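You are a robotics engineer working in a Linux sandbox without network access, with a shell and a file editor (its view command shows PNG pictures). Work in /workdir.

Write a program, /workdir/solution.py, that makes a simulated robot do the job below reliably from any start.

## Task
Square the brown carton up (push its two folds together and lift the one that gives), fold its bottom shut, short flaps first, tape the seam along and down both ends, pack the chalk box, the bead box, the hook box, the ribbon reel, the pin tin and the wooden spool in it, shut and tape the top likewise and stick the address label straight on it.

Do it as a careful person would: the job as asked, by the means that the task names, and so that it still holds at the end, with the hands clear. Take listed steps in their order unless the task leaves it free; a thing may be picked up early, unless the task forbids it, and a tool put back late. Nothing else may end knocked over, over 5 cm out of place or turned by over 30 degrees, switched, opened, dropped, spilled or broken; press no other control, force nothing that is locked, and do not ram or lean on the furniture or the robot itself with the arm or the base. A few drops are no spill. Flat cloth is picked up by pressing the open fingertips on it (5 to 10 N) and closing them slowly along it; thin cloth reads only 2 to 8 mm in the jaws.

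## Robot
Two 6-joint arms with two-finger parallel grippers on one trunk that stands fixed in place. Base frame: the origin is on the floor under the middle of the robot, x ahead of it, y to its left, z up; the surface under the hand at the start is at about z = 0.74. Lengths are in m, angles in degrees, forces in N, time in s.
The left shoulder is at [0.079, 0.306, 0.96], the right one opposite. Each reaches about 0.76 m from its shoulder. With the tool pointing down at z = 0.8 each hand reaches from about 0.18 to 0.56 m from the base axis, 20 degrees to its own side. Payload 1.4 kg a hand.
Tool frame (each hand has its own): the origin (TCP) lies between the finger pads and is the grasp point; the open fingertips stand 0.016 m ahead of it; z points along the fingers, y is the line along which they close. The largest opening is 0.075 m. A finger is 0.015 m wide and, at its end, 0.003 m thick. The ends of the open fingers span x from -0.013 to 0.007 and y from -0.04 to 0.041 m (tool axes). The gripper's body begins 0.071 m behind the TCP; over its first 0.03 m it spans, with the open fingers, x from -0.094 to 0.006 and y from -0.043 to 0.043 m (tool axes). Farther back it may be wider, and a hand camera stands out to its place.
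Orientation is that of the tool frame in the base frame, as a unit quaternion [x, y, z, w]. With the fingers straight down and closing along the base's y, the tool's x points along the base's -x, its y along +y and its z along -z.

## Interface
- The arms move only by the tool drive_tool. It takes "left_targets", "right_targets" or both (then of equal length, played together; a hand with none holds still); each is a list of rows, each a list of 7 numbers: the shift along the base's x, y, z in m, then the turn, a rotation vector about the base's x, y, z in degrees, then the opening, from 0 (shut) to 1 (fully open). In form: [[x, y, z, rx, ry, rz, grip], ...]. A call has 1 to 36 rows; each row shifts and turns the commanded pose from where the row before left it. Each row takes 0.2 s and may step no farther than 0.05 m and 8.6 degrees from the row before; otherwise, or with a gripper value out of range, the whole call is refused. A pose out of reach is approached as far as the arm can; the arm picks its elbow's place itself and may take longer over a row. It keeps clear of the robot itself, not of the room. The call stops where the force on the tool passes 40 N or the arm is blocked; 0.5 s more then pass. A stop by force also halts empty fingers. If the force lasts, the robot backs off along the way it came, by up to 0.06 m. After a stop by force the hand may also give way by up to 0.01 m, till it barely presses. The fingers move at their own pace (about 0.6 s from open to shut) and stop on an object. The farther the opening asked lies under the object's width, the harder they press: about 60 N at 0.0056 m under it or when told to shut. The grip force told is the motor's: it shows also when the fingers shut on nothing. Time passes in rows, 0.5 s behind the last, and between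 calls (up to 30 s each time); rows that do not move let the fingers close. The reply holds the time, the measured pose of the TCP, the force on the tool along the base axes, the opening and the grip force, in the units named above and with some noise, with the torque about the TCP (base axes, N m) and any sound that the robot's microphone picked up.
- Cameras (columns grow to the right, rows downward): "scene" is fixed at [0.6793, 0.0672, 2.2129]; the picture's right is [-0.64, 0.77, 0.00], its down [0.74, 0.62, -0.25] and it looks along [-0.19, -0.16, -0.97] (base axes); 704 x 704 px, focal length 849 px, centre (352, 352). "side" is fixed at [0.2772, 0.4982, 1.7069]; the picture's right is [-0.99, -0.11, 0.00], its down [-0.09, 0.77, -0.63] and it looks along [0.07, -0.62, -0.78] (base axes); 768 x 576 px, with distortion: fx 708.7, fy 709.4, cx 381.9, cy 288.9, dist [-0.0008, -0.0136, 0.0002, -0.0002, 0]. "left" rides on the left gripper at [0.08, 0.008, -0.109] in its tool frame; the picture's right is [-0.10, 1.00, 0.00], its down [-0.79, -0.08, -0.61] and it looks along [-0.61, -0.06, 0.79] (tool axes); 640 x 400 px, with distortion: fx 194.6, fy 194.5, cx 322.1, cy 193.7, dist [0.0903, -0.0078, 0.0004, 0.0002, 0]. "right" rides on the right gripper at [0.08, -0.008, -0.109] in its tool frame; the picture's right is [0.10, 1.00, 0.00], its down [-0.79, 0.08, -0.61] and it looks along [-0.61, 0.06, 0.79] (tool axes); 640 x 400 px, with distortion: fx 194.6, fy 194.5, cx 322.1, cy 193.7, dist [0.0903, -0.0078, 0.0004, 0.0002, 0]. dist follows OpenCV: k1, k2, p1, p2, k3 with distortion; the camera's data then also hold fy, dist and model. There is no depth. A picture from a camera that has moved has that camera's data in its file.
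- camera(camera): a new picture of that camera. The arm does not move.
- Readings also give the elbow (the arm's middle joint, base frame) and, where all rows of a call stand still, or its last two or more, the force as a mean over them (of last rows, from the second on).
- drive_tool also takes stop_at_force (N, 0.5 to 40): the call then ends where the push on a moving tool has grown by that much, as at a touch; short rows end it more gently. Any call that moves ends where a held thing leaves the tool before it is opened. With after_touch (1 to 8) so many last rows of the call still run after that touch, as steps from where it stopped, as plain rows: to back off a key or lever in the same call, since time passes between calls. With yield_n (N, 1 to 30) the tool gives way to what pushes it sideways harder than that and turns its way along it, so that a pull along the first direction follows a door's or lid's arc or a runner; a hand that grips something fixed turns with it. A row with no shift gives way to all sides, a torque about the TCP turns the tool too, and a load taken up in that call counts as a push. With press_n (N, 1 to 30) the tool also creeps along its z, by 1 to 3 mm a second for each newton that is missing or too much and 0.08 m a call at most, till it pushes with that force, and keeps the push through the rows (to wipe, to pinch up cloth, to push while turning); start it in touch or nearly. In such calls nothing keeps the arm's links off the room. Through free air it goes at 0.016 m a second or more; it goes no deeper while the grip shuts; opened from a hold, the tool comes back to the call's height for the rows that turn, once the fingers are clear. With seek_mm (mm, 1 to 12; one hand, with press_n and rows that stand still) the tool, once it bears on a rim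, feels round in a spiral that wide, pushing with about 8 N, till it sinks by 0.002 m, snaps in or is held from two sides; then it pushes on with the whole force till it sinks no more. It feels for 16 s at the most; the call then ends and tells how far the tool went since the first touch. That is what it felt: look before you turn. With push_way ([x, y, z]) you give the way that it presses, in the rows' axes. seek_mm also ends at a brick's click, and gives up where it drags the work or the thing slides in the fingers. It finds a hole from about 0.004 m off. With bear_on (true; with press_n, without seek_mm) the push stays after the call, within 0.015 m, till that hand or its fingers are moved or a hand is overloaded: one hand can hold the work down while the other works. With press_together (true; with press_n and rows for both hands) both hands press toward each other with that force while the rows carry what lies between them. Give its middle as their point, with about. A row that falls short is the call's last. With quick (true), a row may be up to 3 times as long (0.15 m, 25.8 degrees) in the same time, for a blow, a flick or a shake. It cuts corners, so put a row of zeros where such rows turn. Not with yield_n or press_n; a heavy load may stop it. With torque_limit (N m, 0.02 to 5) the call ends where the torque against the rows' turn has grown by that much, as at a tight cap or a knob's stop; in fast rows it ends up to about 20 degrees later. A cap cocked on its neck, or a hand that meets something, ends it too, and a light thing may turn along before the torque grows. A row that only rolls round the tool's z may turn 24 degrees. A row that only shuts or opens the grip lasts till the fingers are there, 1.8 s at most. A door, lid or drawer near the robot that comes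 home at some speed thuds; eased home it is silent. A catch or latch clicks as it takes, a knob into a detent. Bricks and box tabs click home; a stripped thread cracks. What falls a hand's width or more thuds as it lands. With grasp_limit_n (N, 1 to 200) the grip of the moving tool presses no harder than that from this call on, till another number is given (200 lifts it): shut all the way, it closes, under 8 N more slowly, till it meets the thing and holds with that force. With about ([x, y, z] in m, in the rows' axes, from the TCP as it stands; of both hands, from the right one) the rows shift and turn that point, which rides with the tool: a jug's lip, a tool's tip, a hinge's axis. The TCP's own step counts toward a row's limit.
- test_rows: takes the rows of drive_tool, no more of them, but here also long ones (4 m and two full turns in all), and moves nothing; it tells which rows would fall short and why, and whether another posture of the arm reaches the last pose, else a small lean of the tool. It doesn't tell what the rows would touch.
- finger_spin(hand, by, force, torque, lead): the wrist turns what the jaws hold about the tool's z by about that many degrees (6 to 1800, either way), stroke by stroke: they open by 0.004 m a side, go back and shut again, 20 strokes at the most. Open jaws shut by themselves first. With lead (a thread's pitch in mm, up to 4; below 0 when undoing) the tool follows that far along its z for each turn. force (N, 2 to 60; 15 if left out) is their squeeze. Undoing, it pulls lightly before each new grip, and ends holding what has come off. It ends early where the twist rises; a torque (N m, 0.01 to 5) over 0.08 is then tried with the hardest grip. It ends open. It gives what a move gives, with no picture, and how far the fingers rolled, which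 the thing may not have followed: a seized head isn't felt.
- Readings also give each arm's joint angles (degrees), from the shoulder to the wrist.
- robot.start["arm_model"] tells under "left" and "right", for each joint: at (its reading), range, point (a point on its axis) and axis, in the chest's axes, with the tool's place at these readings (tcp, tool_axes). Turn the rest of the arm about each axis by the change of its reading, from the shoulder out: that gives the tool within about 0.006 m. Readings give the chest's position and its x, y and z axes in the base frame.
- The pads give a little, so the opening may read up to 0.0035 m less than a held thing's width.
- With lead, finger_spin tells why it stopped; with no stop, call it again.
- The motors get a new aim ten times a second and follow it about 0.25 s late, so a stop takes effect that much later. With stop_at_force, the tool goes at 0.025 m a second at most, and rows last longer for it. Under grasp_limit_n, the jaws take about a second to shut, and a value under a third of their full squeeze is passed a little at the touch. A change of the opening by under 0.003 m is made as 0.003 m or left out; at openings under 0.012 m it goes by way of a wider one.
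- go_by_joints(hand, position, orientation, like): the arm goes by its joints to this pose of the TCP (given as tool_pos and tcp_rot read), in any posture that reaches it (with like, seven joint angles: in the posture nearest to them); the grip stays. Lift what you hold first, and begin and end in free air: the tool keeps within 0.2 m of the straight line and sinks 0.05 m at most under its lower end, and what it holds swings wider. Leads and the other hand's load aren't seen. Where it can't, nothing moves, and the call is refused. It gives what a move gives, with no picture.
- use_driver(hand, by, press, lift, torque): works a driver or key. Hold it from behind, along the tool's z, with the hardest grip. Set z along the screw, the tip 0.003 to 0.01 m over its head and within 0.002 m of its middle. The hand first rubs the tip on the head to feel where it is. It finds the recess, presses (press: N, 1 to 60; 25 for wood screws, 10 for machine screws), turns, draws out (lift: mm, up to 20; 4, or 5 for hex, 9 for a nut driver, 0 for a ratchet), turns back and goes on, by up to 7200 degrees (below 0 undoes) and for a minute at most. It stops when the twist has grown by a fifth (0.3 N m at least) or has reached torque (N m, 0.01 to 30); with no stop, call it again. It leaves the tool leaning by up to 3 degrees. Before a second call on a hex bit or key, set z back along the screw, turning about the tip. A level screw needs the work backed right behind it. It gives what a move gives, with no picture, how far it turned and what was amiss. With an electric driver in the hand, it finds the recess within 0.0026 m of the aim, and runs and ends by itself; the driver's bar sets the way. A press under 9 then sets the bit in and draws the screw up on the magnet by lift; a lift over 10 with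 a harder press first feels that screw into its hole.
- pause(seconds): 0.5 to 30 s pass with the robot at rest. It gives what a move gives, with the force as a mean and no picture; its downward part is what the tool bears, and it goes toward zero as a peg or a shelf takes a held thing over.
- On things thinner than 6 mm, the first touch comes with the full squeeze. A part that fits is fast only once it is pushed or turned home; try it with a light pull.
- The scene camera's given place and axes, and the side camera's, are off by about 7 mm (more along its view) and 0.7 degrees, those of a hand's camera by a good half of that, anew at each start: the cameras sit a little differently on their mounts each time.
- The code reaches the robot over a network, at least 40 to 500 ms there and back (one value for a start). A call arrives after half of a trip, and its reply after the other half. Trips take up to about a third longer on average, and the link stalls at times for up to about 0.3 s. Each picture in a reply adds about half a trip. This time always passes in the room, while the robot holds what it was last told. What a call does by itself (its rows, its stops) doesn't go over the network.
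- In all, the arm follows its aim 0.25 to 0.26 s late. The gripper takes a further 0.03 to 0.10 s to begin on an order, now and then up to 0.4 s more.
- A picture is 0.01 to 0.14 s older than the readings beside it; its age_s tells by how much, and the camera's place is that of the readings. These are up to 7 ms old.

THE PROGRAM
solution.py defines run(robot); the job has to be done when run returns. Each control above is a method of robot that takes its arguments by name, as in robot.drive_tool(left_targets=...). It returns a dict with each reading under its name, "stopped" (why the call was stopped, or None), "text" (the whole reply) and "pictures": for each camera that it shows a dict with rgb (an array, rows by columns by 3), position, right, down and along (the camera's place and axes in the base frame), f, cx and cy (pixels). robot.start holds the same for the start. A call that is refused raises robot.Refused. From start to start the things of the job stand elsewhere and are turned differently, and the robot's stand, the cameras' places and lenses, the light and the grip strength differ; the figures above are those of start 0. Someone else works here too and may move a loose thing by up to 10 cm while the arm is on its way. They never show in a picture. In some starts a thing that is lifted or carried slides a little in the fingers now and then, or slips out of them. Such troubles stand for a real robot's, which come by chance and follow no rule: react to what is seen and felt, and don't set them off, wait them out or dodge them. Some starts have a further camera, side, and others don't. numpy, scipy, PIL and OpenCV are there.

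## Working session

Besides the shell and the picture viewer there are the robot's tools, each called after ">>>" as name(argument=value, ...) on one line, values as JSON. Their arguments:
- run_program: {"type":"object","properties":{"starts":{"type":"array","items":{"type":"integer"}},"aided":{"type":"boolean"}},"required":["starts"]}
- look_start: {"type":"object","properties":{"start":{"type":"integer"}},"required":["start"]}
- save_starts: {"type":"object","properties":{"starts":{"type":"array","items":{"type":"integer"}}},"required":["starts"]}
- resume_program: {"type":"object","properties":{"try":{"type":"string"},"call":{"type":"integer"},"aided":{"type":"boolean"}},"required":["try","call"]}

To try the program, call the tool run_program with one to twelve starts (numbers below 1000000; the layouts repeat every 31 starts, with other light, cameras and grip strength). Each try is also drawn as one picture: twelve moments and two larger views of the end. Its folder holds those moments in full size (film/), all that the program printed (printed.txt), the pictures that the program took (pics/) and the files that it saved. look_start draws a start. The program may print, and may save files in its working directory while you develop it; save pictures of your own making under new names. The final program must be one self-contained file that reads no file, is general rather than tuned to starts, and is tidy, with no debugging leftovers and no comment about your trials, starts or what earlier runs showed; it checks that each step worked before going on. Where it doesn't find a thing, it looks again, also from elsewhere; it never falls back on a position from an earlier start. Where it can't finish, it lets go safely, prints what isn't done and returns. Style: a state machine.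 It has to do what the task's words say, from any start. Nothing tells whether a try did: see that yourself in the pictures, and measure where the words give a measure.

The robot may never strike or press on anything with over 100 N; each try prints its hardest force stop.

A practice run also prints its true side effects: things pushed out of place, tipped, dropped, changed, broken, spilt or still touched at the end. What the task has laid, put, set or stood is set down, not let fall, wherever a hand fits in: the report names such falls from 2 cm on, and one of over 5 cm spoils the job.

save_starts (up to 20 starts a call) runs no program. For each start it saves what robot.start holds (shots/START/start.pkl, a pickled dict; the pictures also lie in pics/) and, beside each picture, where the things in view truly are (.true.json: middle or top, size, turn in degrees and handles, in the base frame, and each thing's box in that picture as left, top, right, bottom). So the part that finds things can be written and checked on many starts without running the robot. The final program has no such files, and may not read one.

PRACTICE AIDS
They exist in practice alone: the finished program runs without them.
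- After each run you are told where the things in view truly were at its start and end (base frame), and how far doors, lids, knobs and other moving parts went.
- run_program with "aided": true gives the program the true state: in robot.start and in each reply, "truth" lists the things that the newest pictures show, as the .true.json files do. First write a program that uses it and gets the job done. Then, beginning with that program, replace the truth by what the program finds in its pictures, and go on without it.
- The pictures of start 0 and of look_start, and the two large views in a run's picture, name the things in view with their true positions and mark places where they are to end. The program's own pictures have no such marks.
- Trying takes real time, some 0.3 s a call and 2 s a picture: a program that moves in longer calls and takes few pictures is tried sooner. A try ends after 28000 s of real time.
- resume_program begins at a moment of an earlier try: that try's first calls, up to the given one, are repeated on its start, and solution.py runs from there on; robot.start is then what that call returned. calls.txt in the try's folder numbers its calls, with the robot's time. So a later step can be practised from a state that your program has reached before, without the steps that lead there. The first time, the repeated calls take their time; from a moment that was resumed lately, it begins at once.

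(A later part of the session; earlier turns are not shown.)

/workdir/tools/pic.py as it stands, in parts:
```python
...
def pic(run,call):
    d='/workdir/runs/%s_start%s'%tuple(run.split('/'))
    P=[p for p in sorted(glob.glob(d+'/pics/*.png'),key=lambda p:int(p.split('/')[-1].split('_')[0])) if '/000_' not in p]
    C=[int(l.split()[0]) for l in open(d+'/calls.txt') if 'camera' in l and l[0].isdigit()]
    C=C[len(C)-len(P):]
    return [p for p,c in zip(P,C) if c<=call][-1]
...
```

```bash
cd /workdir && sed -n '3123,3454p' solution.py
```

```text
# ---------------------------------------------------------------- the state machine

PATIENCE = 26


def report(*steps):
    undone = [step for step, done in steps if not done]
    print('Not done: %s.' % ', '.join(undone) if undone else 'Done.')


class Job(Labeller):
    """Each state does one step, checks it and returns the next state. After trouble it is entered anew."""

    def __init__(self, robot):
        super().__init__(robot)
        self.troubles = (Trouble, robot.Refused)
        self.gun_home = self.way_in = None
        self.guesses, self.seams, self.slips = [], 0, 0
        self.pushes = itertools.cycle((0.01, 0.013, 0.016))
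        self.labelled = False

    def survey(self):
        self.carton, self.room = None, Room()
        self.park()
        scene = self.eyes.look('scene')
        flat = self.find('flat carton', [scene])
        scene.spread = vec(0, 0, 0.015, 0, 0, 0) + 1e-6
        fit = Fit(lying_flat(flat.place, flat.yaw), loose(0.012, 3), [scene])
        self.carton, self.eyes.scene_move = fit.shape, fit.moves[0] @ self.eyes.scene_move
        self.eyes.place(scene)
        for name in ('rod block', 'sheet'):
            self.note(name, [scene])
            self.room.anchor()
        views = self.true_up(scene)
        for name in ('rod block', 'tape gun', 'sheet', 'label', *ITEMS):
            self.note(name, views[:1])
            self.room.anchor()
        self.gun_home = self.room.seen['tape gun']
        return self.clear_bench

    def clear_bench(self):
        """Puts aside the items that lie where the carton will be worked on, or behind that place."""
        C = upright(*PACKING_SPOTS[0], True)
        for name in ITEMS:
            seen, blocks = self.room.seen[name], self.around(name)
            if distances(seen.place[None], [WORK_ZONE])[0] < 0:
                margin, take = plan_take(seen, blocks)
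                blocks += C.blocks() + [WORK_ZONE]
                further, put = plan_put(seen.kind, take, plan_packing(C, name, {}, blocks)[1], self.room, blocks)
                if min(margin, further) > 0:
                    self.lift_item(name, take)
                    self.put_item(*put)
        return self.make_room

    def make_room(self):
        self.park()
        self.review()
        C, blocks = self.locate(loose(0.01, 3, 3), ()), self.room.blocks()
        margin = min(squaring_margins(C, self.room, blocks))
        if margin < 6:
            better, goal = squaring_place(C, self.room, blocks)
            gun = self.room.seen['tape gun']
            if min(better, plan_slide(C, goal, blocks)[0]) < 6 and gun_gap(gun, C.blocks()) < 50:
                further, aside = gun_aside(gun, C, self.room, self.around('tape gun'))
                if further > 8:
                    self.move_gun(aside)
                    return self.make_room
            if better > margin + 3:
                self.slide_flat(goal)
                self.locate(loose(0.01, 4))
        return self.square

    def square(self):
        self.guesses = [self.carton.but(skew=a) for a in (2, 25, 50, 78)]
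        self.open_up(next(self.pushes))
        if self.locate(loose(0.006, 2, 8, 3, 3)).skew < 55:
            raise Trouble('the carton has folded up again')
        return self.stand

    def spot(self, spots, margins, what, sealed=False):
        goal = self.required(best_place(spots, sealed or self.carton.sealed, margins, self.room, self.room.blocks()), what)
        return goal

    def placed(self, spots, margins, what, *without):
        """Whether the carton stands well for some work. If not, it is shifted."""
        if min(margins(self.carton, self.room.blocks(*without))) > self.least:
            return True
        self.shift_carton(self.spot(spots, margins, what))

    def stand(self):
        """Brings the carton, open end up and squared, to a place where it can be worked on."""
        C = self.carton
        self.review()
        spots, margins = (PACKING_SPOTS, packing_margins) if C.sealed else (FOLDING_SPOTS, short_flap_margins)
        lying, askew = C.w[2] < 0.5, not C.sealed and abs(C.skew - 90) > 5.5 and min(C.flaps[k] for k in 'LR') < 14
        if not (lying or askew or min(margins(C, self.room.blocks())) < self.least + 0.5):
            return self.fetch if C.sealed else self.fold_short

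        def all_margins(goal, blocks):
            yield plan_raising(C, before_shearing(goal), blocks)[0] + 5
            yield from margins(goal, blocks)

        if self.packed:
            self.shift_carton(self.spot(spots, margins, 'work'))
        elif (plan := best_place(spots, C.sealed, all_margins, self.room, self.room.blocks()))[0] < 0.5 and lying:
            self.carry(self.required(lying_place(C, self.spot(spots, margins, 'work'), self.room, self.room.blocks()), 'shift the carton'))
        else:
            self.guesses = [C, self.required(plan, 'stand the carton up')]
            self.raise_up(self.guesses[1])
        self.locate(loose(0.008, 3, 4, 3, 4))
        return self.stand

    def fold_short(self):
        for k in 'NF':
            if self.carton.flaps[k] > 3.5 and min(self.carton.flaps[s] for s in 'LR') < 12:
                self.bend(k, -10)
                self.locate(loose(0.008, 3, 3, 2, 5))
        for k in 'RL':
            if self.carton.flaps[k] < 14:
                self.bend(k, BEND[k])
                if self.locate(loose(0.008, 3, 3, 8, 2)).flaps[k] < 14:
                    raise Trouble('a short flap has not bent')
        if min(self.carton.flaps[k] for k in 'LR') < 58:
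            self.press_short_flaps()
            self.locate(loose(0.008, 3, 3, 8, 2))
        return self.crease_short

    def crease_short(self):
        for k in 'RLRLRL':
            if self.carton.flaps[k] < 86:
                self.squeeze(k)
                if min(self.carton.flaps[s] for s in 'LR') >= 86:
                    self.locate(loose(0.008, 3, 2, 6, 2))
        if min(self.carton.flaps[k] for k in 'LR') < 85:
            raise Trouble('the short flaps do not stay down')
        return self.fold_long

    def fold_long(self):
        self.review()
        goal = self.spot(SEALING_SPOTS, sealing_margins, 'tape the seam')
        for k in 'NF':
            if self.carton.flaps[k] < 28:
                if plan_bend(self.carton, k, BEND[k], self.room.blocks(), goal)[0] < self.least:
                    self.shift_carton(goal)
                self.bend(k, BEND[k], goal)
                if self.locate(loose(0.01, 4, 1.5, 3, 8)).flaps[k] < 28:
                    raise Trouble('a long flap has not bent')
        return self.take_gun

    def take_gun(self):
        """Takes the gun for work, after placing the carton and the gun for that if need be."""
        in_the_way = 'tape gun' in self.fallen and min(taping_margins(self.carton, self.room.blocks('tape gun'))) < self.least
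        awkward = min(gun_margins(self.room.seen['tape gun'], WORK_HOLD, self.around('tape gun'))) < LEAST_MARGIN
        if in_the_way or awkward or self.fumbles >= FUMBLES:
            self.move_gun(self.required(gun_rest(self.gun_home, self.room, self.around('tape gun')), 'turn the tape gun round'))
        elif self.placed(SEALING_SPOTS, taping_margins, 'tape the seam', 'tape gun'):
            self.lift_gun(WORK_HOLD)
            return self.tape
        return self.take_gun

    def tape(self):
        self.guesses = [self.carton, self.carton.but(**SHUT)]
        self.tape_seam()
        return self.check_tape

    def check_tape(self):
        self.guesses = [self.carton.but(**SHUT), self.carton.but(N=43, F=43)]
        self.rest_gun()
        if min(self.locate(loose(0.008, 3, 1, 0, 6), HANDS, (), self.guesses).flaps.values()) < 66:
            return self.take_gun
        self.seams += 1
        near_home = gap(self.room.seen['tape gun'].T, self.gun_home.T)[0] < 0.2
        return self.turn_round if near_home and self.seams < 2 else self.return_gun

    def rest_gun(self):
        if self.hold is not None:
            margin, rest = gun_rest(self.gun_home, self.room, self.around())
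            self.lay_gun(rest if min(margin, *gun_margins(rest, self.hold, self.around())) > 1 else self.gun_place)

    def turn_round(self):
        self.review()
        end = self.spot(PACKING_SPOTS, packing_margins, 'pack the carton', True)
        margins = functools.partial(swinging_margins, start=self.carton, end=end)
        return self.lay_on_side if self.placed(SWINGING_SPOTS, margins, 'turn the carton over') else self.turn_round

    def lay_on_side(self):
        self.guesses = [self.carton, turned_over(self.carton)]
        self.swing_over()
        if not self.locate(loose(0.015, 4, 1.5, 1, 2), HANDS, (), self.guesses).sealed:
            raise Trouble('the carton has not swung over')
        return self.stand

    def fetch(self):
        """Takes the next item as it has to go into the carton, or first puts it where it can be taken so."""
        waiting = [name for name in ITEMS if name not in self.packed]
        if not waiting:
            self.locate(loose(0.008, 3, 1, 2, 2))
            return self.fold_short
        relays = []
        for name in waiting:
            seen, blocks = self.room.seen[name], self.around(name)
            flat = alike(seen.kind, name)
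            if flat:
                self.way_in, wanted = plan_packing(self.carton, name, self.packed | {'bumps': self.bumps}, blocks)
            else:
                wanted = functools.partial(plan_tipping, blocks=blocks)
            margin, take = wanted(seen)
            if margin > 4:
                if flat:
                    self.lift_item(name, take)
                    return self.stow
                further, put = plan_put(name, tipped_flat(name, take), None, self.room, blocks)
            else:
                margin, take = plan_take(seen, blocks)
                further, put = plan_put(seen.kind, take, wanted, self.room, blocks)
            relays.append((min(margin + 3, further), (name, take, put)))
            if relays[-1][0] > 2.5:
                break
        name, take, put = self.required(max(relays, key=lambda r: r[0]), 'take an item')
        self.lift_item(name, take)
        self.put_item(*put)
        return self.fetch

    def stow(self):
        if self.held:
            self.set_inside(self.way_in)
        return self.fetch

    def gun_is_back(self, distance, angle):
        d, a = gap(*[lying_gun(seen) @ frame(GUN_MIDDLE) for seen in (self.room.seen['tape gun'], self.gun_home)])
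        return d < distance and a < angle

    def return_gun(self):
        self.park()
        self.note('tape gun')
        if self.gun_is_back(0.02, 12):
            return self.leave_gun
        self.move_gun(self.gun_home)
        return self.return_gun

    def leave_gun(self):
        return self.turn_round if self.seams < 2 else self.stick_label

    def stick_label(self):
        if not self.labelled:
            if self.label is None:
                self.peel()
            self.lay_label()
        return self.smooth_label

    def smooth_label(self):
        self.locate(loose(0.006, 2))
        askew = self.dab_label()
        self.park()
        report(('sticking the label on straight', abs(askew) < 5), ('putting the tape gun back', self.gun_is_back(0.05, 30)))

    def free_hands(self):
        """Lets go of the carton, notes what has left the fingers, takes both hands into the open and empties them."""
        arms = self.arms
        if self.labelled:
            self.label, arms.load['left'], arms.opening['left'] = None, NO_LOAD, max(arms.opening['left'], 0.012)
        for hand in HANDS:
            pinching = not len(arms.load[hand]) and arms.width(hand) > arms.opening[hand] + 0.0008
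            arms.play({hand: [arms.pose(hand)] * 4}, {hand: min(OPEN, arms.width(hand) + 0.025)} if pinching else None)
        if self.hold is not None and arms.width('right') < 0.012:
            self.lose('tape gun', 'right')
        if self.held and not self.still_held():
            self.lose(self.held[0], self.held[2][0])
        for hand in HANDS:
            arms.withdraw(hand, self.around())
        if self.held:
            self.put_back()
        self.rest_gun()
        self.park([h for h in HANDS if not len(arms.load[h])])

    def lose(self, name, hand):
        """Notes that a thing has left a hand. Till it is seen again, it is taken to lie under it."""
        self.hold = self.held = None
        self.arms.weight[hand], self.arms.load[hand] = (0.0, TIP), NO_LOAD
        self.room.seen[name] = Sighting(name, vec(*self.arms.tip(hand)[:2], TABLE + STENCILS[name].height), self.gun_home.yaw, 0.0)
        self.fallen.add(name)
        self.slips += 1

    def regroup(self, state):
        """Finds out how things stand after trouble, and returns the state to go on with."""
        self.free_hands()
        if state == self.survey:
            return state
        guesses = [C for C in dict.fromkeys((self.carton, *self.guesses)) if max(abs(C.w[2]), abs(C.f[2])) > 0.9999]
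        C = self.locate(loose(0.012, 4, 1.5 if self.seams else 8, 8, 8), [h for h in HANDS if not len(self.arms.load[h])], (), guesses)
        for name in [name for name, seen in self.room.seen.items() if not seen.score]:
            (self.seek if name in ITEMS else self.note)(name)
        self.review()
        if C.w[2] < 0.5 and state != self.clear_bench:
            return self.stand if C.skew > 55 else self.make_room
        if state in (self.fold_short, self.crease_short, self.fetch) and max(C.flaps[k] for k in 'NF') < 10:
            return self.stand
        return self.take_gun if state == self.tape else state

    def give_up(self):
        for step in (self.free_hands, self.park):
            try:
                step()
            except self.troubles as trouble:
                print('While letting go:', trouble)
        report(('shutting and taping the bottom', self.seams > 0), *[('packing the ' + name, name in self.packed) for name in ITEMS],
               ('shutting and taping the top', self.seams > 1), ('sticking the label on', self.labelled), ('tidying up', False))

    def run(self, state):
        """Goes from state to state. Gives up where one is entered too often, without the job getting on or a thing slipping."""
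        efforts, upset, progress = collections.Counter(), False, None
        while state:
            if progress != (progress := (self.seams, len(self.packed), min(self.slips, 20))):
                efforts, self.least = collections.Counter(), LEAST_MARGIN
            efforts[state.__name__] += 3 if upset else 1
            if efforts[state.__name__] > PATIENCE:
                if state != self.return_gun:
                    return self.give_up()
                state, self.least = self.leave_gun, LEAST_MARGIN
            try:
                if upset:
                    state, upset = self.regroup(state), False
                self.guesses = [self.carton]
                state = state()
            except self.troubles as trouble:
                print('Trouble in %s: %s' % (state.__name__, trouble))
                upset = True


def run(robot):
    job = Job(robot)
    job.run(job.survey)
```

```bash
cd /workdir && sed -n '428,767p' solution.py; ls runs/137_start206/pics | grep png | head -60 | tr '\n' ' '; echo; sed -n '345,400p' runs/137_start212/calls.txt | tr '\n' ';'; ls runs/137_start212/pics | grep png | tail -60 | head -30 | tr '\n' ' '; cat tools/mont.py tools/pic.py | head -60
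```

```text
# ---------------------------------------------------------------- pictures

def ramp(x, low, high):
    return np.clip((x - low) / (high - low), 0.0, 1.0)


class View:
    """A picture, its camera's lens and pose, and its colours with the cast taken out."""

    def __init__(self, picture):
        R = axes(picture['along'], picture['down'])
        self.T = frame(picture['position'], R)
        self.focal = vec(picture['f'], picture.get('fy', picture['f']))
        self.centre = vec(picture['cx'], picture['cy']) - 0.5
        self.dist = np.array(picture.get('dist', np.zeros(5)), float)
        self.size = vec(*picture['rgb'].shape[1::-1])
        self.log = np.log(cv2.GaussianBlur(picture['rgb'].astype(np.float32), (0, 0), 0.7) + 8)
        r, g, b = cv2.split(self.log)
        self.light, warm, green = (r + g + b) / 3, r - b, g - (r + b) / 2
        plain = (self.light > np.median(self.light) - 0.2) & (np.abs(warm - 0.12) < 0.33) & (np.abs(green) < 0.12)
        if plain.sum() < 500:
            self.warm, self.green, self.level = warm - 0.1, green, 5.0
        else:
            self.warm, self.green = warm - np.percentile(warm[plain], 30), green - np.median(green[plain])
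            self.level = float(np.median(self.light[plain]))
        self.light = self.light - self.level
        self.hidden = np.zeros((0, 4))
        self.spread = np.full(6, 1e-6)
        self.pivot = self.T[:3, 3]

    def pixels(self, P, T=None):
        d = apply(inv(self.T if T is None else T), P)
        z = np.maximum(d[..., 2], 1e-3)
        x, y = d[..., 0] / z, d[..., 1] / z
        k1, k2, p1, p2, k3 = self.dist
        r2 = np.minimum(x * x + y * y, 5.0)
        f = 1 + r2 * (k1 + r2 * (k2 + r2 * k3))
        uv = np.stack([x * f + 2 * p1 * x * y + p2 * (r2 + 2 * x * x), y * f + p1 * (r2 + 2 * y * y) + 2 * p2 * x * y], -1)
        return uv * self.focal + self.centre

    def rays(self, uv):
        xy = cv2.undistortPoints(((np.asarray(uv, float) - self.centre) / self.focal).reshape(-1, 1, 2), np.eye(3), self.dist)
        d = np.column_stack([xy[:, 0], np.ones(len(xy))]) @ self.T[:3, :3].T
        return d / np.linalg.norm(d, axis=1, keepdims=True)

    def shows(self, P, border=2):
        """Which of the points lie in the picture and not behind the robot."""
        uv = self.pixels(P)
        ok = ((uv > border) & (uv < self.size - 1 - border)).all(axis=-1)
        d, c = P - self.T[:3, 3], self.hidden[:, :3] - self.T[:3, 3]
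        far = np.linalg.norm(d, axis=1, keepdims=True)
        along = d / far @ c.T
        behind = ((c * c).sum(axis=1) - along ** 2 < self.hidden[:, 3] ** 2) & (along > 0) & (along < far)
        return ok & ~behind.any(axis=1)

    @staticmethod
    def read(image, uv):
        uv = np.asarray(uv, np.float32)
        return cv2.remap(image, uv[..., 0], uv[..., 1], cv2.INTER_LINEAR, borderMode=cv2.BORDER_REPLICATE)

    def brown(self):
        return (ramp(self.warm, 0.2, 0.42) * ramp(self.green, -0.12, -0.05)).astype(np.float32)

    def black(self):
        return (ramp(-self.light, 0.55, 0.85) * ramp(-self.warm, -0.45, -0.3)).astype(np.float32)


# ---------------------------------------------------------------- fitting a shape to the edges in pictures

def first_hits(origin, rays, blocks):
    """For each ray: how far the nearest block is, the normal of the face met and whether that is a board's rim."""
    R = np.array([b.T[:3, :3] for b in blocks])
    half = np.array([b.half for b in blocks])
    o = np.array([(origin - b.T[:3, 3]) @ b.T[:3, :3] for b in blocks])[:, None]
    d = rays @ R
    d = np.where(np.abs(d) < 1e-9, 1e-9, d)
    near, far = (-np.sign(d) * half[:, None] - o) / d, (np.sign(d) * half[:, None] - o) / d
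    enter = near.max(axis=2)
    enter = np.where((enter < far.min(axis=2)) & (enter > 0), enter, 9.0)
    which, each = enter.argmin(axis=0), np.arange(len(rays))
    axis = near[which, each].argmax(axis=1)
    return enter[which, each], R[which, :, axis], (half[which, axis] > 0.005) & (half[which].min(axis=1) < 0.005)


FREE, STEP, RIM_EDGE, CREASE = range(4)


class Outline:
    """Points on those edges of some blocks that a view should show, and the picture across each of them."""

    def __init__(self, view, blocks, step):
        eye, rows = view.T[:3, 3], []
        for i, block in enumerate(blocks):
            o = (eye - block.T[:3, 3]) @ block.T[:3, :3]
            for a in np.flatnonzero(block.half > 0.005):
                b, c = sorted({0, 1, 2} - {a}, key=lambda k: -block.half[k])
                for sb, sc in ((1, 1), (1, -1), (-1, 1), (-1, -1)):
                    faces = int(sb * o[b] > block.half[b]) + int(sc * o[c] > block.half[c])
                    if not faces:
                        continue
                    p, out = np.zeros((40, 3)), np.zeros(3)
                    p[:, a], p[:, b], p[:, c] = np.linspace(-0.92, 0.92, 40), sb, sc
                    out[b], out[c] = sb, sc if faces == 1 else -sc
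                    p *= block.half
                    uv = view.pixels(apply(block.T, p))
                    walked = np.cumsum(np.linalg.norm(np.diff(uv, axis=0, prepend=uv[:1]), axis=1)) / step + 0.5
                    p = p[np.diff(np.floor(walked), prepend=0) > 0]
                    tail = [*block.T[:3, a], *(block.T[:3, :3] @ out), i, len(rows), faces]
                    rows.append(np.column_stack([p, apply(block.T, p), np.tile(tail, (len(p), 1))]))
        rows = np.vstack(rows)
        rows = rows[view.shows(rows[:, 3:6], 4)]
        P, along, out = rows[:, 3:6], rows[:, 6:9], rows[:, 9:12]
        far = np.linalg.norm(P - eye, axis=1)
        ray = (P - eye) / far[:, None]
        aside = np.cross(ray, along)
        aside *= (np.sign((aside * out).sum(axis=1)) / (np.linalg.norm(aside, axis=1) + 1e-9))[:, None]
        pixel, wide = 1 / view.focal[0], np.maximum(0.008 / far, 2.5 / view.focal[0])[:, None]
        (_, face, _), (_, _, broad_rim), (inner, _, on_rim), (next_to, _, to_rim), (outer, _, _), (farther, next_face, _) = (
            first_hits(eye, ray + s * aside, blocks) for s in (-wide, -pixel, -0.1 * pixel, 0.1 * pixel, 1.8 * pixel, wide))
        drop = np.abs(((eye + farther[:, None] * (ray + wide * aside) - P) * face).sum(axis=1))
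        in_line = np.abs((face * next_face).sum(axis=1)) > 0.9
        joined = (np.abs(next_to - far) < 0.002) & ~to_rim & ~on_rim
        beside, _, rim_beside = first_hits(eye, ray + pixel * aside, blocks)
        hinged = np.sum([distances(P, [block]) < 0.0045 for block in blocks], axis=0) > 1
        kind = np.select([(rows[:, 14] == 1) & (outer > 8), in_line & joined & (farther < 8),
                          (rows[:, 14] == 2) & rim_beside & (beside < 8) & ~hinged, (farther < 8) & (~in_line | (drop > 0.02))],
                         [FREE, CREASE, RIM_EDGE, STEP], -1)
        grounded = P[:, 2] < TABLE + 0.002
        keep = (inner > far - 0.002) & (outer > far - 0.012) & (kind >= 0) & ~(broad_rim & (P[:, 2] < TABLE + 0.008))
        self.local, self.block, self.kind = rows[keep, :3], rows[keep, 12].astype(int), kind[keep]
        self.edge = rows[keep, 13].astype(int)
        self.uv = view.pixels(P[keep])
        tangent = view.pixels(P[keep] + 0.001 * along[keep]) - self.uv
        normal = tangent[:, ::-1] * (1, -1) / (np.linalg.norm(tangent, axis=1, keepdims=True) + 1e-9)
        self.normal = normal * np.sign(((view.pixels(P[keep] + 0.001 * aside[keep]) - self.uv) * normal).sum(axis=1))[:, None]
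        self.slack = 0.5 + np.where((kind == STEP) | grounded, 0.002, 0.0006)[keep] * view.focal[0] / far[keep]

    def offsets(self, view, blocks, T):
        """How far each point moves outward in the picture with other blocks or another camera pose."""
        frames = np.array([b.T for b in blocks])[self.block]
        P = np.einsum('nij,nj->ni', frames[:, :3, :3], self.local) + frames[:, :3, 3]
        return ((view.pixels(P, T) - self.uv) * self.normal).sum(axis=1)

    def scores(self, view, own, black, reach):
        """For each point and each offset up to the reach: how much the picture there looks like its edge."""
        uv = self.uv[:, None] + np.arange(-reach - 4, reach + 5)[None, :, None] * self.normal[:, None]
        beside = 1.5 * (self.normal[:, ::-1] * (1, -1))[:, None]
        log = sum(view.read(view.log, uv + s * beside) for s in (-1, 0, 1)) / 3 - view.level
        colour, light, like, dark = np.exp(log / 2), log.mean(axis=2), view.read(own, uv), view.read(black, uv)

        def at(profile, k):
            return profile[:, 4 + k:profile.shape[1] - 4 + k]

        change = [np.linalg.norm(at(colour, k + 1) - at(colour, k - 1), axis=2) for k in (-1, 0, 1)]
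        sharp = (change[1] / (np.max(change, axis=0) + 1e-6)) ** 4 * ramp(change[1], 0.015, 0.09)
        dip = [at(light, k - 3) + at(light, k + 3) - 2 * at(light, k) for k in (-1, 0, 1)]
        lowest = ramp(dip[1] / (np.abs(dip).max(axis=0) + 1e-6), 0, 1) ** 4
        valley = lowest * ramp(np.minimum(at(light, -3), at(light, 3)) - at(light, 0), 0.015, 0.07)
        outside, robot = np.minimum(at(like, 3), at(like, 4)), np.minimum(at(dark, 2), at(dark, 4))
        fits = np.choose(self.kind[:, None], [
            sharp * (1 - 0.85 * outside) * (1 - 0.8 * robot), 0.5 * sharp * (1 - 0.5 * robot),
            0.7 * sharp * ramp(at(light, -2) - at(light, 1), 0.05, 0.3), 0.7 * valley * at(like, 3)])
        return fits * np.maximum(at(like, -2), at(like, -4))


def edge_lines(score, place, most=4):
    """The best straight lines through the scores of one edge: (gain, offset at each point, weights)."""
    n, reach = len(score), score.shape[1] // 2
    wide = np.maximum(score, 0.85 * cv2.dilate(score.astype(np.float32), np.ones((1, 3))))
    slopes = np.arange(-min(reach, 3 * n), min(reach, 3 * n) + 1)
    columns = np.rint(slopes[:, None] * place).astype(int)[:, :, None] + np.arange(2 * reach + 1) + reach
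    sums = np.pad(wide, ((0, 0), (reach, reach)))[np.arange(n)[None, :, None], columns].sum(axis=1).astype(np.float32)
    peaks = np.argwhere((sums >= cv2.dilate(sums, np.ones((7, 5)))) & (sums > max(1.2, 0.2 * n)))
    lines = []
    for i, j in sorted(peaks, key=lambda p: -sums[p[0], p[1]])[:most]:
        near = np.clip(columns[i, :, j, None] - reach + np.arange(-2, 3), 0, 2 * reach)
        weight = score[np.arange(n)[:, None], near] * (0.2, 0.9, 1, 0.9, 0.2) + 1e-6
        lines.append((sums[i, j] - 0.15 * n, (near * weight).sum(axis=1) / weight.sum(axis=1) - reach, weight.max(axis=1)))
    return lines


def agreeing(edges, start):
    """Picks for each edge the line, if any, that agrees best with the other edges and the guess.

    All is in units of the guess's spread. Gives the change and its covariance."""
    score, x, P = np.zeros(1), start[None], np.eye(len(start))[None]
    for J, place, slack, lines in sorted(edges, key=lambda e: -e[3][0][0]):
        options = [(score, x, P)]
        for gain, offset, weight in lines:
            lever = place - np.average(place, weights=weight)
            fit = np.array([weight / weight.sum(), weight * lever / math.sqrt(weight.sum() * (weight * lever ** 2).sum())])
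            fit *= math.sqrt(min(weight.sum(), 16) / 8) / slack
            H, z = fit @ J, fit @ offset
            PH = P @ H.T
            S = np.linalg.inv(H @ PH + np.eye(2))
            miss = z - x @ H.T
            cost = np.einsum('ni,nij,nj->n', miss, S, miss) - 0.3 * np.log(np.linalg.det(S))
            options.append((score + 1.5 * gain - cost / 2, x + np.einsum('nij,nj->ni', PH @ S, miss), P - PH @ S @ PH.transpose(0, 2, 1)))
        score, x, P = (np.concatenate(part) for part in zip(*options))
        best = np.argsort(-score)[:40]
        score, x, P = score[best], x[best], P[best]
    return x[0], P[0]


class Fit:
    """A shape and the poses of some cameras, each moved within its spread till the edges match the pictures.

    shape, moves (of the cameras), spread (what is left of the shape's), support (the share of
    its free outline that was found) and found (how many points of the outline were) are the result."""

    def __init__(self, shape, spread, views, colour=View.brown):
        self.guess, self.views, self.n = shape, views, len(spread)
        self.scale = np.concatenate([spread] + [v.spread for v in views])
        self.maps = [(colour(v), v.black()) for v in views]
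        x = np.zeros(len(self.scale))
        for share in (2.5, 1.2, 0.4, 0.0):
            edges = self.edges(x, share)
            change, P = agreeing(edges, -x)
            x = x + change
        self.edges(x, 0.0)
        self.shape, self.moves = self.unpack(x)
        self.spread = (np.sqrt(np.abs(np.diag(P))) * self.scale)[:self.n]
        self.x, self.P = x, P

    def unpack(self, x):
        x = x * self.scale
        parts = x[self.n:].reshape(-1, 6)
        return self.guess.nudged(x[:self.n]), [shifted(about(v.pivot, spin(d[3:])), d[:3]) for v, d in zip(self.views, parts)]

    def edges(self, x, share):
        """For each edge in each view: how its points move with x, and the lines that it may lie on."""
        shape, moves = self.unpack(x)
        blocks = shape.blocks()
        steps = []
        for i, step in enumerate(0.01 * np.eye(len(x))):
            other_shape, other_moves = self.unpack(x + step)
            steps.append((other_shape.blocks() if i < self.n else blocks, other_moves))
        edges, seen, self.found = [], [0.0], 0.0
        for k, given in enumerate(self.views):
            view = copy.copy(given)
            view.T = moves[k] @ given.T
            view.hidden = np.column_stack([apply(moves[k], given.hidden[:, :3]), given.hidden[:, 3]])
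            outline = Outline(view, blocks, 5.0)
            if len(outline.uv) < 3:
                continue
            J = np.column_stack([outline.offsets(view, b, m[k] @ given.T) for b, m in steps]) * 100
            reach = np.clip(share * np.linalg.norm(J, axis=1) + 2 * outline.slack + 1, 3, 50).astype(int)
            scores = outline.scores(view, *self.maps[k], reach.max())
            close = np.abs(np.arange(-reach.max(), reach.max() + 1)) <= 1.5 * outline.slack[:, None] + 0.5
            seen += list((scores * close).max(axis=1)[outline.kind == FREE])
            self.found += (scores * close).max(axis=1).sum()
            for edge in np.unique(outline.edge):
                i = np.flatnonzero(outline.edge == edge)
                if len(i) < 3:
                    continue
                place = np.linalg.norm(outline.uv[i] - outline.uv[i[0]], axis=1)
                place, r = 2 * place / place.max() - 1, reach[i].max()
                lines = edge_lines(scores[i, reach.max() - r:reach.max() + r + 1], place)
                if lines:
                    edges.append((J[i], place, outline.slack[i].mean(), lines))
        self.support = float(np.mean(seen))
        return edges


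# ---------------------------------------------------------------- from readings to true poses

class Truing:
    """How an arm's true pose differs from its readings.

    The numbers are the joints' offsets (6) and their sag in degrees per N m (5), the shift and turn
    of the arm's base (6) and those of the camera on its mount (6)."""

    USUAL = vec(0, 0.1, 0, 0, 0, 0, 0.05, 0.08, 0.5, 1.35, 0.3, 0, 0, 0, 0, -1.0, 0, 0, 0, 0, 0, 0, 0)
    SPREAD = vec(0.4, 0.4, 0.4, 2.5, 2.0, 2.0, 0.04, 0.06, 0.3, 0.3, 0.3,
                 0.002, 0.002, 0.002, 0.5, 0.5, 0.3, 0.003, 0.003, 0.003, 0.4, 0.4, 0.4)
    HOME = vec(0, 7, 103, 70, 0, 0)
    MASSES = [(1.4, (0, 0, 0.13)), (1.0, (0.12, 0, 0.05)), (0.45, (0.05, 0, 0.03)), (0.4, (0.02, 0, 0)),
              (0.45, (-0.035, 0, -0.1))]

    def __init__(self, hand, change=0.0):
        self.hand = hand
        x = self.USUAL + self.SPREAD * change
        self.offsets, self.sag = x[:6], np.r_[0, x[6:11]]
        read, bent = (chain(READ_BASES[hand], q)[-1][:3, 3] for q in (self.HOME, self.HOME + self.bend(self.HOME)))
        self.base = shifted(about(bent, spin(x[14:17])), read - bent + x[11:14])
        self.mount = frame(x[17:20], spin(x[20:]))

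    def bend(self, q):
        links = chain(READ_BASES[self.hand], q)
        points = np.array([T[:3, 3] for T in (links[0], *links[:4], links[3])])
        ways = np.array([UP, *[T[:3, 1] for T in links[:3]], links[3][:3, 2], links[3][:3, 0]])
        torque = np.zeros(6)
        for n, (link, (mass, at)) in enumerate(zip(links, self.MASSES), 2):
            lever = apply(link, at) - points[:n]
            torque[:n] += 9.8 * mass * (lever[:, 0] * ways[:n, 1] - lever[:, 1] * ways[:n, 0])
        return self.offsets + self.sag * torque

    def true(self, T):
        q = solve(READ_BASES[self.hand], T)[0]
        return self.base @ chain(READ_BASES[self.hand], q + self.bend(q))[-1]

    def read(self, T):
        q = solve(self.base @ READ_BASES[self.hand], T)[0]
        q = np.clip(q - self.bend(q - self.bend(q)), Q_LOW - 1, Q_HIGH + 1)
        return chain(READ_BASES[self.hand], q)[-1]


def twist(M, p):
    """The shift of the point p and the turn that a motion makes."""
    return np.r_[apply(M, p) - p, rotvec(M[:3, :3])]


def calibrate(sightings, middle):
    """Finds both arms' truings, and the motion from where the flat carton was thought to lie to where it does.

    A sighting is a hand, its read pose, its pose as fitted to the carton's picture and that fit's covariance."""
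    n = len(Truing.USUAL)
    weights = [np.linalg.cholesky(np.linalg.inv(P + np.diag([0.0008 ** 2] * 3 + [0.12 ** 2] * 3))).T
               for _, _, _, P in sightings]

    def unpack(x):
        slide = shifted(about(middle, rz(1.5 * x[-1])), vec(0.015 * x[-3], 0.015 * x[-2], 0))
        return {h: Truing(h, x[i * n:i * n + n]) for i, h in enumerate(HANDS)}, slide

    def misses(x):
        truing, slide = unpack(x)
        return np.array([W @ twist(truing[h].true(read) @ truing[h].mount @ inv(slide @ seen), seen[:3, 3])
                         for (h, read, seen, _), W in zip(sightings, weights)])

    x = np.zeros(2 * n + 3)
    miss = misses(x)
    J = np.stack([(misses(step) - miss) / 0.2 for step in 0.2 * np.eye(len(x))], axis=-1)
    for k in range(7):
        trust = 1 / np.sqrt(1 + (k > 0) * (miss ** 2).sum(axis=1) / 25)
        A, b = (J * trust[:, None, None]).reshape(-1, len(x)), (miss * trust[:, None]).ravel()
        x -= np.linalg.solve(A.T @ A + np.eye(len(x)), A.T @ b + x)
        miss = misses(x)
    return *unpack(x), (miss ** 2).sum(axis=1)


000_left.png 000_right.png 000_scene.png 000_side.png 004_scene.png 007_left.png 009_left.png 012_left.png 014_left.png 016_left.png 020_right.png 023_right.png 025_right.png 028_right.png 030_right.png 033_scene.png 036_scene.png 039_left.png 041_left.png 044_left.png 046_left.png 048_left.png 052_right.png 055_right.png 057_right.png 060_right.png 062_right.png 065_scene.png 068_scene.png 071_left.png 073_left.png 076_left.png 078_left.png 080_left.png 084_right.png 086_right.png 089_right.png 091_right.png 094_right.png 096_scene.png 099_scene.png 102_left.png 104_left.png 106_left.png 109_left.png 111_left.png 115_right.png 117_right.png 119_right.png 122_right.png 124_right.png 126_scene.png 129_scene.png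 131_left.png 133_left.png 136_left.png 138_left.png 140_left.png 144_right.png 146_right.png 
345 696.3 s drive_tool;346 700.5 s drive_tool;347 703.2 s drive_tool;348 703.6 s camera;349 704.2 s camera;350 704.8 s camera;351 709.4 s drive_tool;352 711.1 s drive_tool;353 715.9 s drive_tool;354 718.0 s drive_tool;355 722.9 s drive_tool;356 725.0 s drive_tool;357 725.4 s camera;358 726.0 s camera;359 726.6 s camera;360 728.6 s camera;361 731.1 s drive_tool;362 732.8 s drive_tool;363 737.9 s drive_tool;364 740.0 s drive_tool;365 744.9 s drive_tool;366 747.0 s drive_tool;367 747.3 s camera;368 747.9 s camera;369 748.5 s camera;370 750.0 s camera;371 752.5 s drive_tool;372 754.2 s drive_tool;373 759.2 s drive_tool;374 761.3 s drive_tool;375 766.2 s drive_tool;376 768.4 s drive_tool;377 768.7 s camera;378 769.3 s camera;379 769.9 s camera;380 771.4 s camera;381 773.9 s drive_tool;382 775.6 s drive_tool;383 780.5 s drive_tool;384 782.6 s drive_tool;385 787.5 s drive_tool;386 789.6 s drive_tool;387 790.0 s camera;388 790.6 s camera;389 791.2 s camera;390 792.7 s camera;391 798.5 s drive_tool;392 801.7 s drive_tool;393 802.1 s camera;394 802.7 s camera;395 803.2 s camera;396 807.8 s drive_tool;397 809.9 s drive_tool;398 810.3 s camera;399 810.9 s camera;400 811.4 s camera;294_right.png 301_scene.png 302_left.png 303_right.png 305_scene.png 306_left.png 347_scene.png 348_left.png 349_right.png 350_scene.png 353_scene.png 354_left.png 355_right.png 361_scene.png 362_left.png 363_right.png 364_scene.png 367_scene.png 368_left.png 369_right.png 372_scene.png 373_left.png 374_right.png 380_scene.png 381_left.png 382_right.png 389_scene.png 390_left.png 391_right.png 392_scene.png import sys, cv2, numpy as np
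def mont(imgs, cols, scale=1.0, labels=None):
    ims=[cv2.resize(i,None,fx=scale,fy=scale,interpolation=cv2.INTER_AREA if scale<1 else cv2.INTER_CUBIC) for i in imgs]
    h=max(i.shape[0] for i in ims); w=max(i.shape[1] for i in ims)
    rows=(len(ims)+cols-1)//cols
    out=np.zeros((rows*h,cols*w,3),np.uint8)
    for k,i in enumerate(ims):
        r,c=divmod(k,cols); out[r*h:r*h+i.shape[0],c*w:c*w+i.shape[1]]=i
        if labels: cv2.putText(out,str(labels[k]),(c*w+4,r*h+16),0,0.5,(0,255,255),1)
    return out
if __name__=='__main__':
    out=sys.argv[1]; cols=int(sys.argv[2]); sc=float(sys.argv[3]); fs=sys.argv[4:]
    cv2.imwrite(out,mont([cv2.imread(f) for f in fs],cols,sc,[f[-28:] for f in fs]))
"""pic.py RUN/START CALL... -> paths of the pictures taken at (or last before) these calls"""
import sys,glob
def pic(run,call):
    d='/workdir/runs/%s_start%s'%tuple(run.split('/'))
    P=[p for p in sorted(glob.glob(d+'/pics/*.png'),key=lambda p:int(p.split('/')[-1].split('_')[0])) if '/000_' not in p]
    C=[int(l.split()[0]) for l in open(d+'/calls.txt') if 'camera' in l and l[0].isdigit()]
    C=C[len(C)-len(P):]
    return [p for p,c in zip(P,C) if c<=call][-1]
if __name__=='__main__': print(*[pic(sys.argv[1],int(c)) for c in sys.argv[2:]])
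```

```bash
cd /workdir && P=runs/137_start212/pics; python3 tools/mont.py v/a.png 4 0.55 $P/305_scene.png $P/306_left.png $P/347_scene.png $P/350_scene.png $P/353_scene.png $P/361_scene.png $P/367_scene.png $P/372_scene.png $P/380_scene.png $P/373_left.png $P/374_right.png $P/381_left.png; cat runs/137_start206/pics/007_left.json; echo; cat runs/137_start206/pics/004_scene.json; echo; cat v/ld.py; sed -n '1272,1279p' solution.py; grep -n "_SPOTS =" solution.py; python3 - <<'E'
import sys; sys.path.insert(0,'tools')
from pic import pic
for c in range(322,362):
    try: print(c, pic('137/212',c).split('/')[-1], end='; ')
    except Exception as e: print(e)
E
sed -n '318,346p' runs/137_start212/calls.txt | tr '\n' ';'
```

```text
{"position": [0.2227, -0.3101, 1.0188], "right": [-0.4683, 0.5023, -0.7269], "down": [0.4116, 0.8521, 0.3236], "along": [0.7819, -0.1477, -0.6057], "f": 194.6, "cx": 322.1, "cy": 193.7, "fy": 194.5, "dist": [0.0903, -0.0078, 0.0004, 0.0002, 0], "model": "radial", "age_s": 0.095}
{"position": [-0.0459, -0.4007, 2.1772], "right": [0.5178, -0.8555, 0.0], "down": [-0.8021, -0.4855, -0.3478], "along": [0.2975, 0.1801, -0.9376], "f": 815.5, "cx": 352.0, "cy": 352.0, "age_s": 0.098}
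import sys,pickle,glob,time; sys.path.insert(0,'/workdir/src'); sys.path.insert(0,'/workdir/v')
from job import *
np.set_printoptions(precision=3,suppress=True,linewidth=200)
def load(run,n):
    r,s=run.split('/'); d=f'/workdir/runs/{r}_start{s}'
    n=max(k for k in (int(f.split('_')[-1][:-4]) for f in glob.glob(d+'/state_*.pkl')) if k<=n)
    job,name=pickle.load(open(f'{d}/state_{n}.pkl','rb')); BASES.update({h:job.arms.truing[h].base@READ_BASES[h] for h in HANDS}); OFFSETS.update({h:job.arms.truing[h].offsets for h in HANDS}); job.at=(n,name)
    for s in (job.room.seen.get("tape gun"),job.gun_home,job.gun_place): s and s.__dict__.update(place=gun_at(s.place,s.yaw,s.kind).place,T=gun_at(s.place,s.yaw,s.kind).T)
    return job
def stream(p):
    f=open(p,'rb')
    while True:
        try: yield pickle.load(f)
        except EOFError: return
            yield 1000 * distances(c.points(), blocks).min()

    return best(variants((30, 37, 44), (-90, 90), (0.02, 0.06)), margins, 8)


SWING_HEIGHT, PIVOT, HANDLE = 0.09, (-0.058, -0.032), (0.0, 0.03)


1940:FOLDING_SPOTS = places(0.42, -0.17, (-78, -86, -70))
1941:SEALING_SPOTS = places(0.475, -0.22, (-52, -57, -47, -62, -42))
1942:SWINGING_SPOTS = places(0.5, -0.2, (-76, -84, -68))
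1943:PACKING_SPOTS = places(0.44, -0.21, (-76, -71, -81, -66))
322 354_left.png; 323 355_right.png; 324 355_right.png; 325 355_right.png; 326 355_right.png; 327 355_right.png; 328 355_right.png; 329 361_scene.png; 330 362_left.png; 331 363_right.png; 332 364_scene.png; 333 364_scene.png; 334 364_scene.png; 335 367_scene.png; 336 368_left.png; 337 369_right.png; 338 369_right.png; 339 369_right.png; 340 372_scene.png; 341 373_left.png; 342 374_right.png; 343 374_right.png; 344 374_right.png; 345 374_right.png; 346 374_right.png; 347 374_right.png; 348 380_scene.png; 349 381_left.png; 350 382_right.png; 351 382_right.png; 352 382_right.png; 353 382_right.png; 354 382_right.png; 355 382_right.png; 356 382_right.png; 357 389_scene.png; 358 390_left.png; 359 391_right.png; 360 392_scene.png; 361 392_scene.png; 318 630.3 s camera;319 638.1 s drive_tool;320 641.1 s drive_tool;321 641.5 s camera;322 642.0 s camera;323 642.6 s camera;324 646.4 s drive_tool;325 650.3 s drive_tool;326 652.6 s drive_tool;327 657.3 s drive_tool;328 660.9 s drive_tool;329 661.3 s camera;330 661.9 s camera;331 662.5 s camera;332 663.5 s camera;333 669.2 s drive_tool;334 672.3 s drive_tool;335 672.6 s camera;336 673.2 s camera;337 673.8 s camera;338 677.6 s drive_tool;339 679.7 s drive_tool;340 680.1 s camera;341 680.7 s camera;342 681.3 s camera;343 690.6 s drive_tool;344 693.7 s drive_tool;345 696.3 s drive_tool;346 700.5 s drive_tool;
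```

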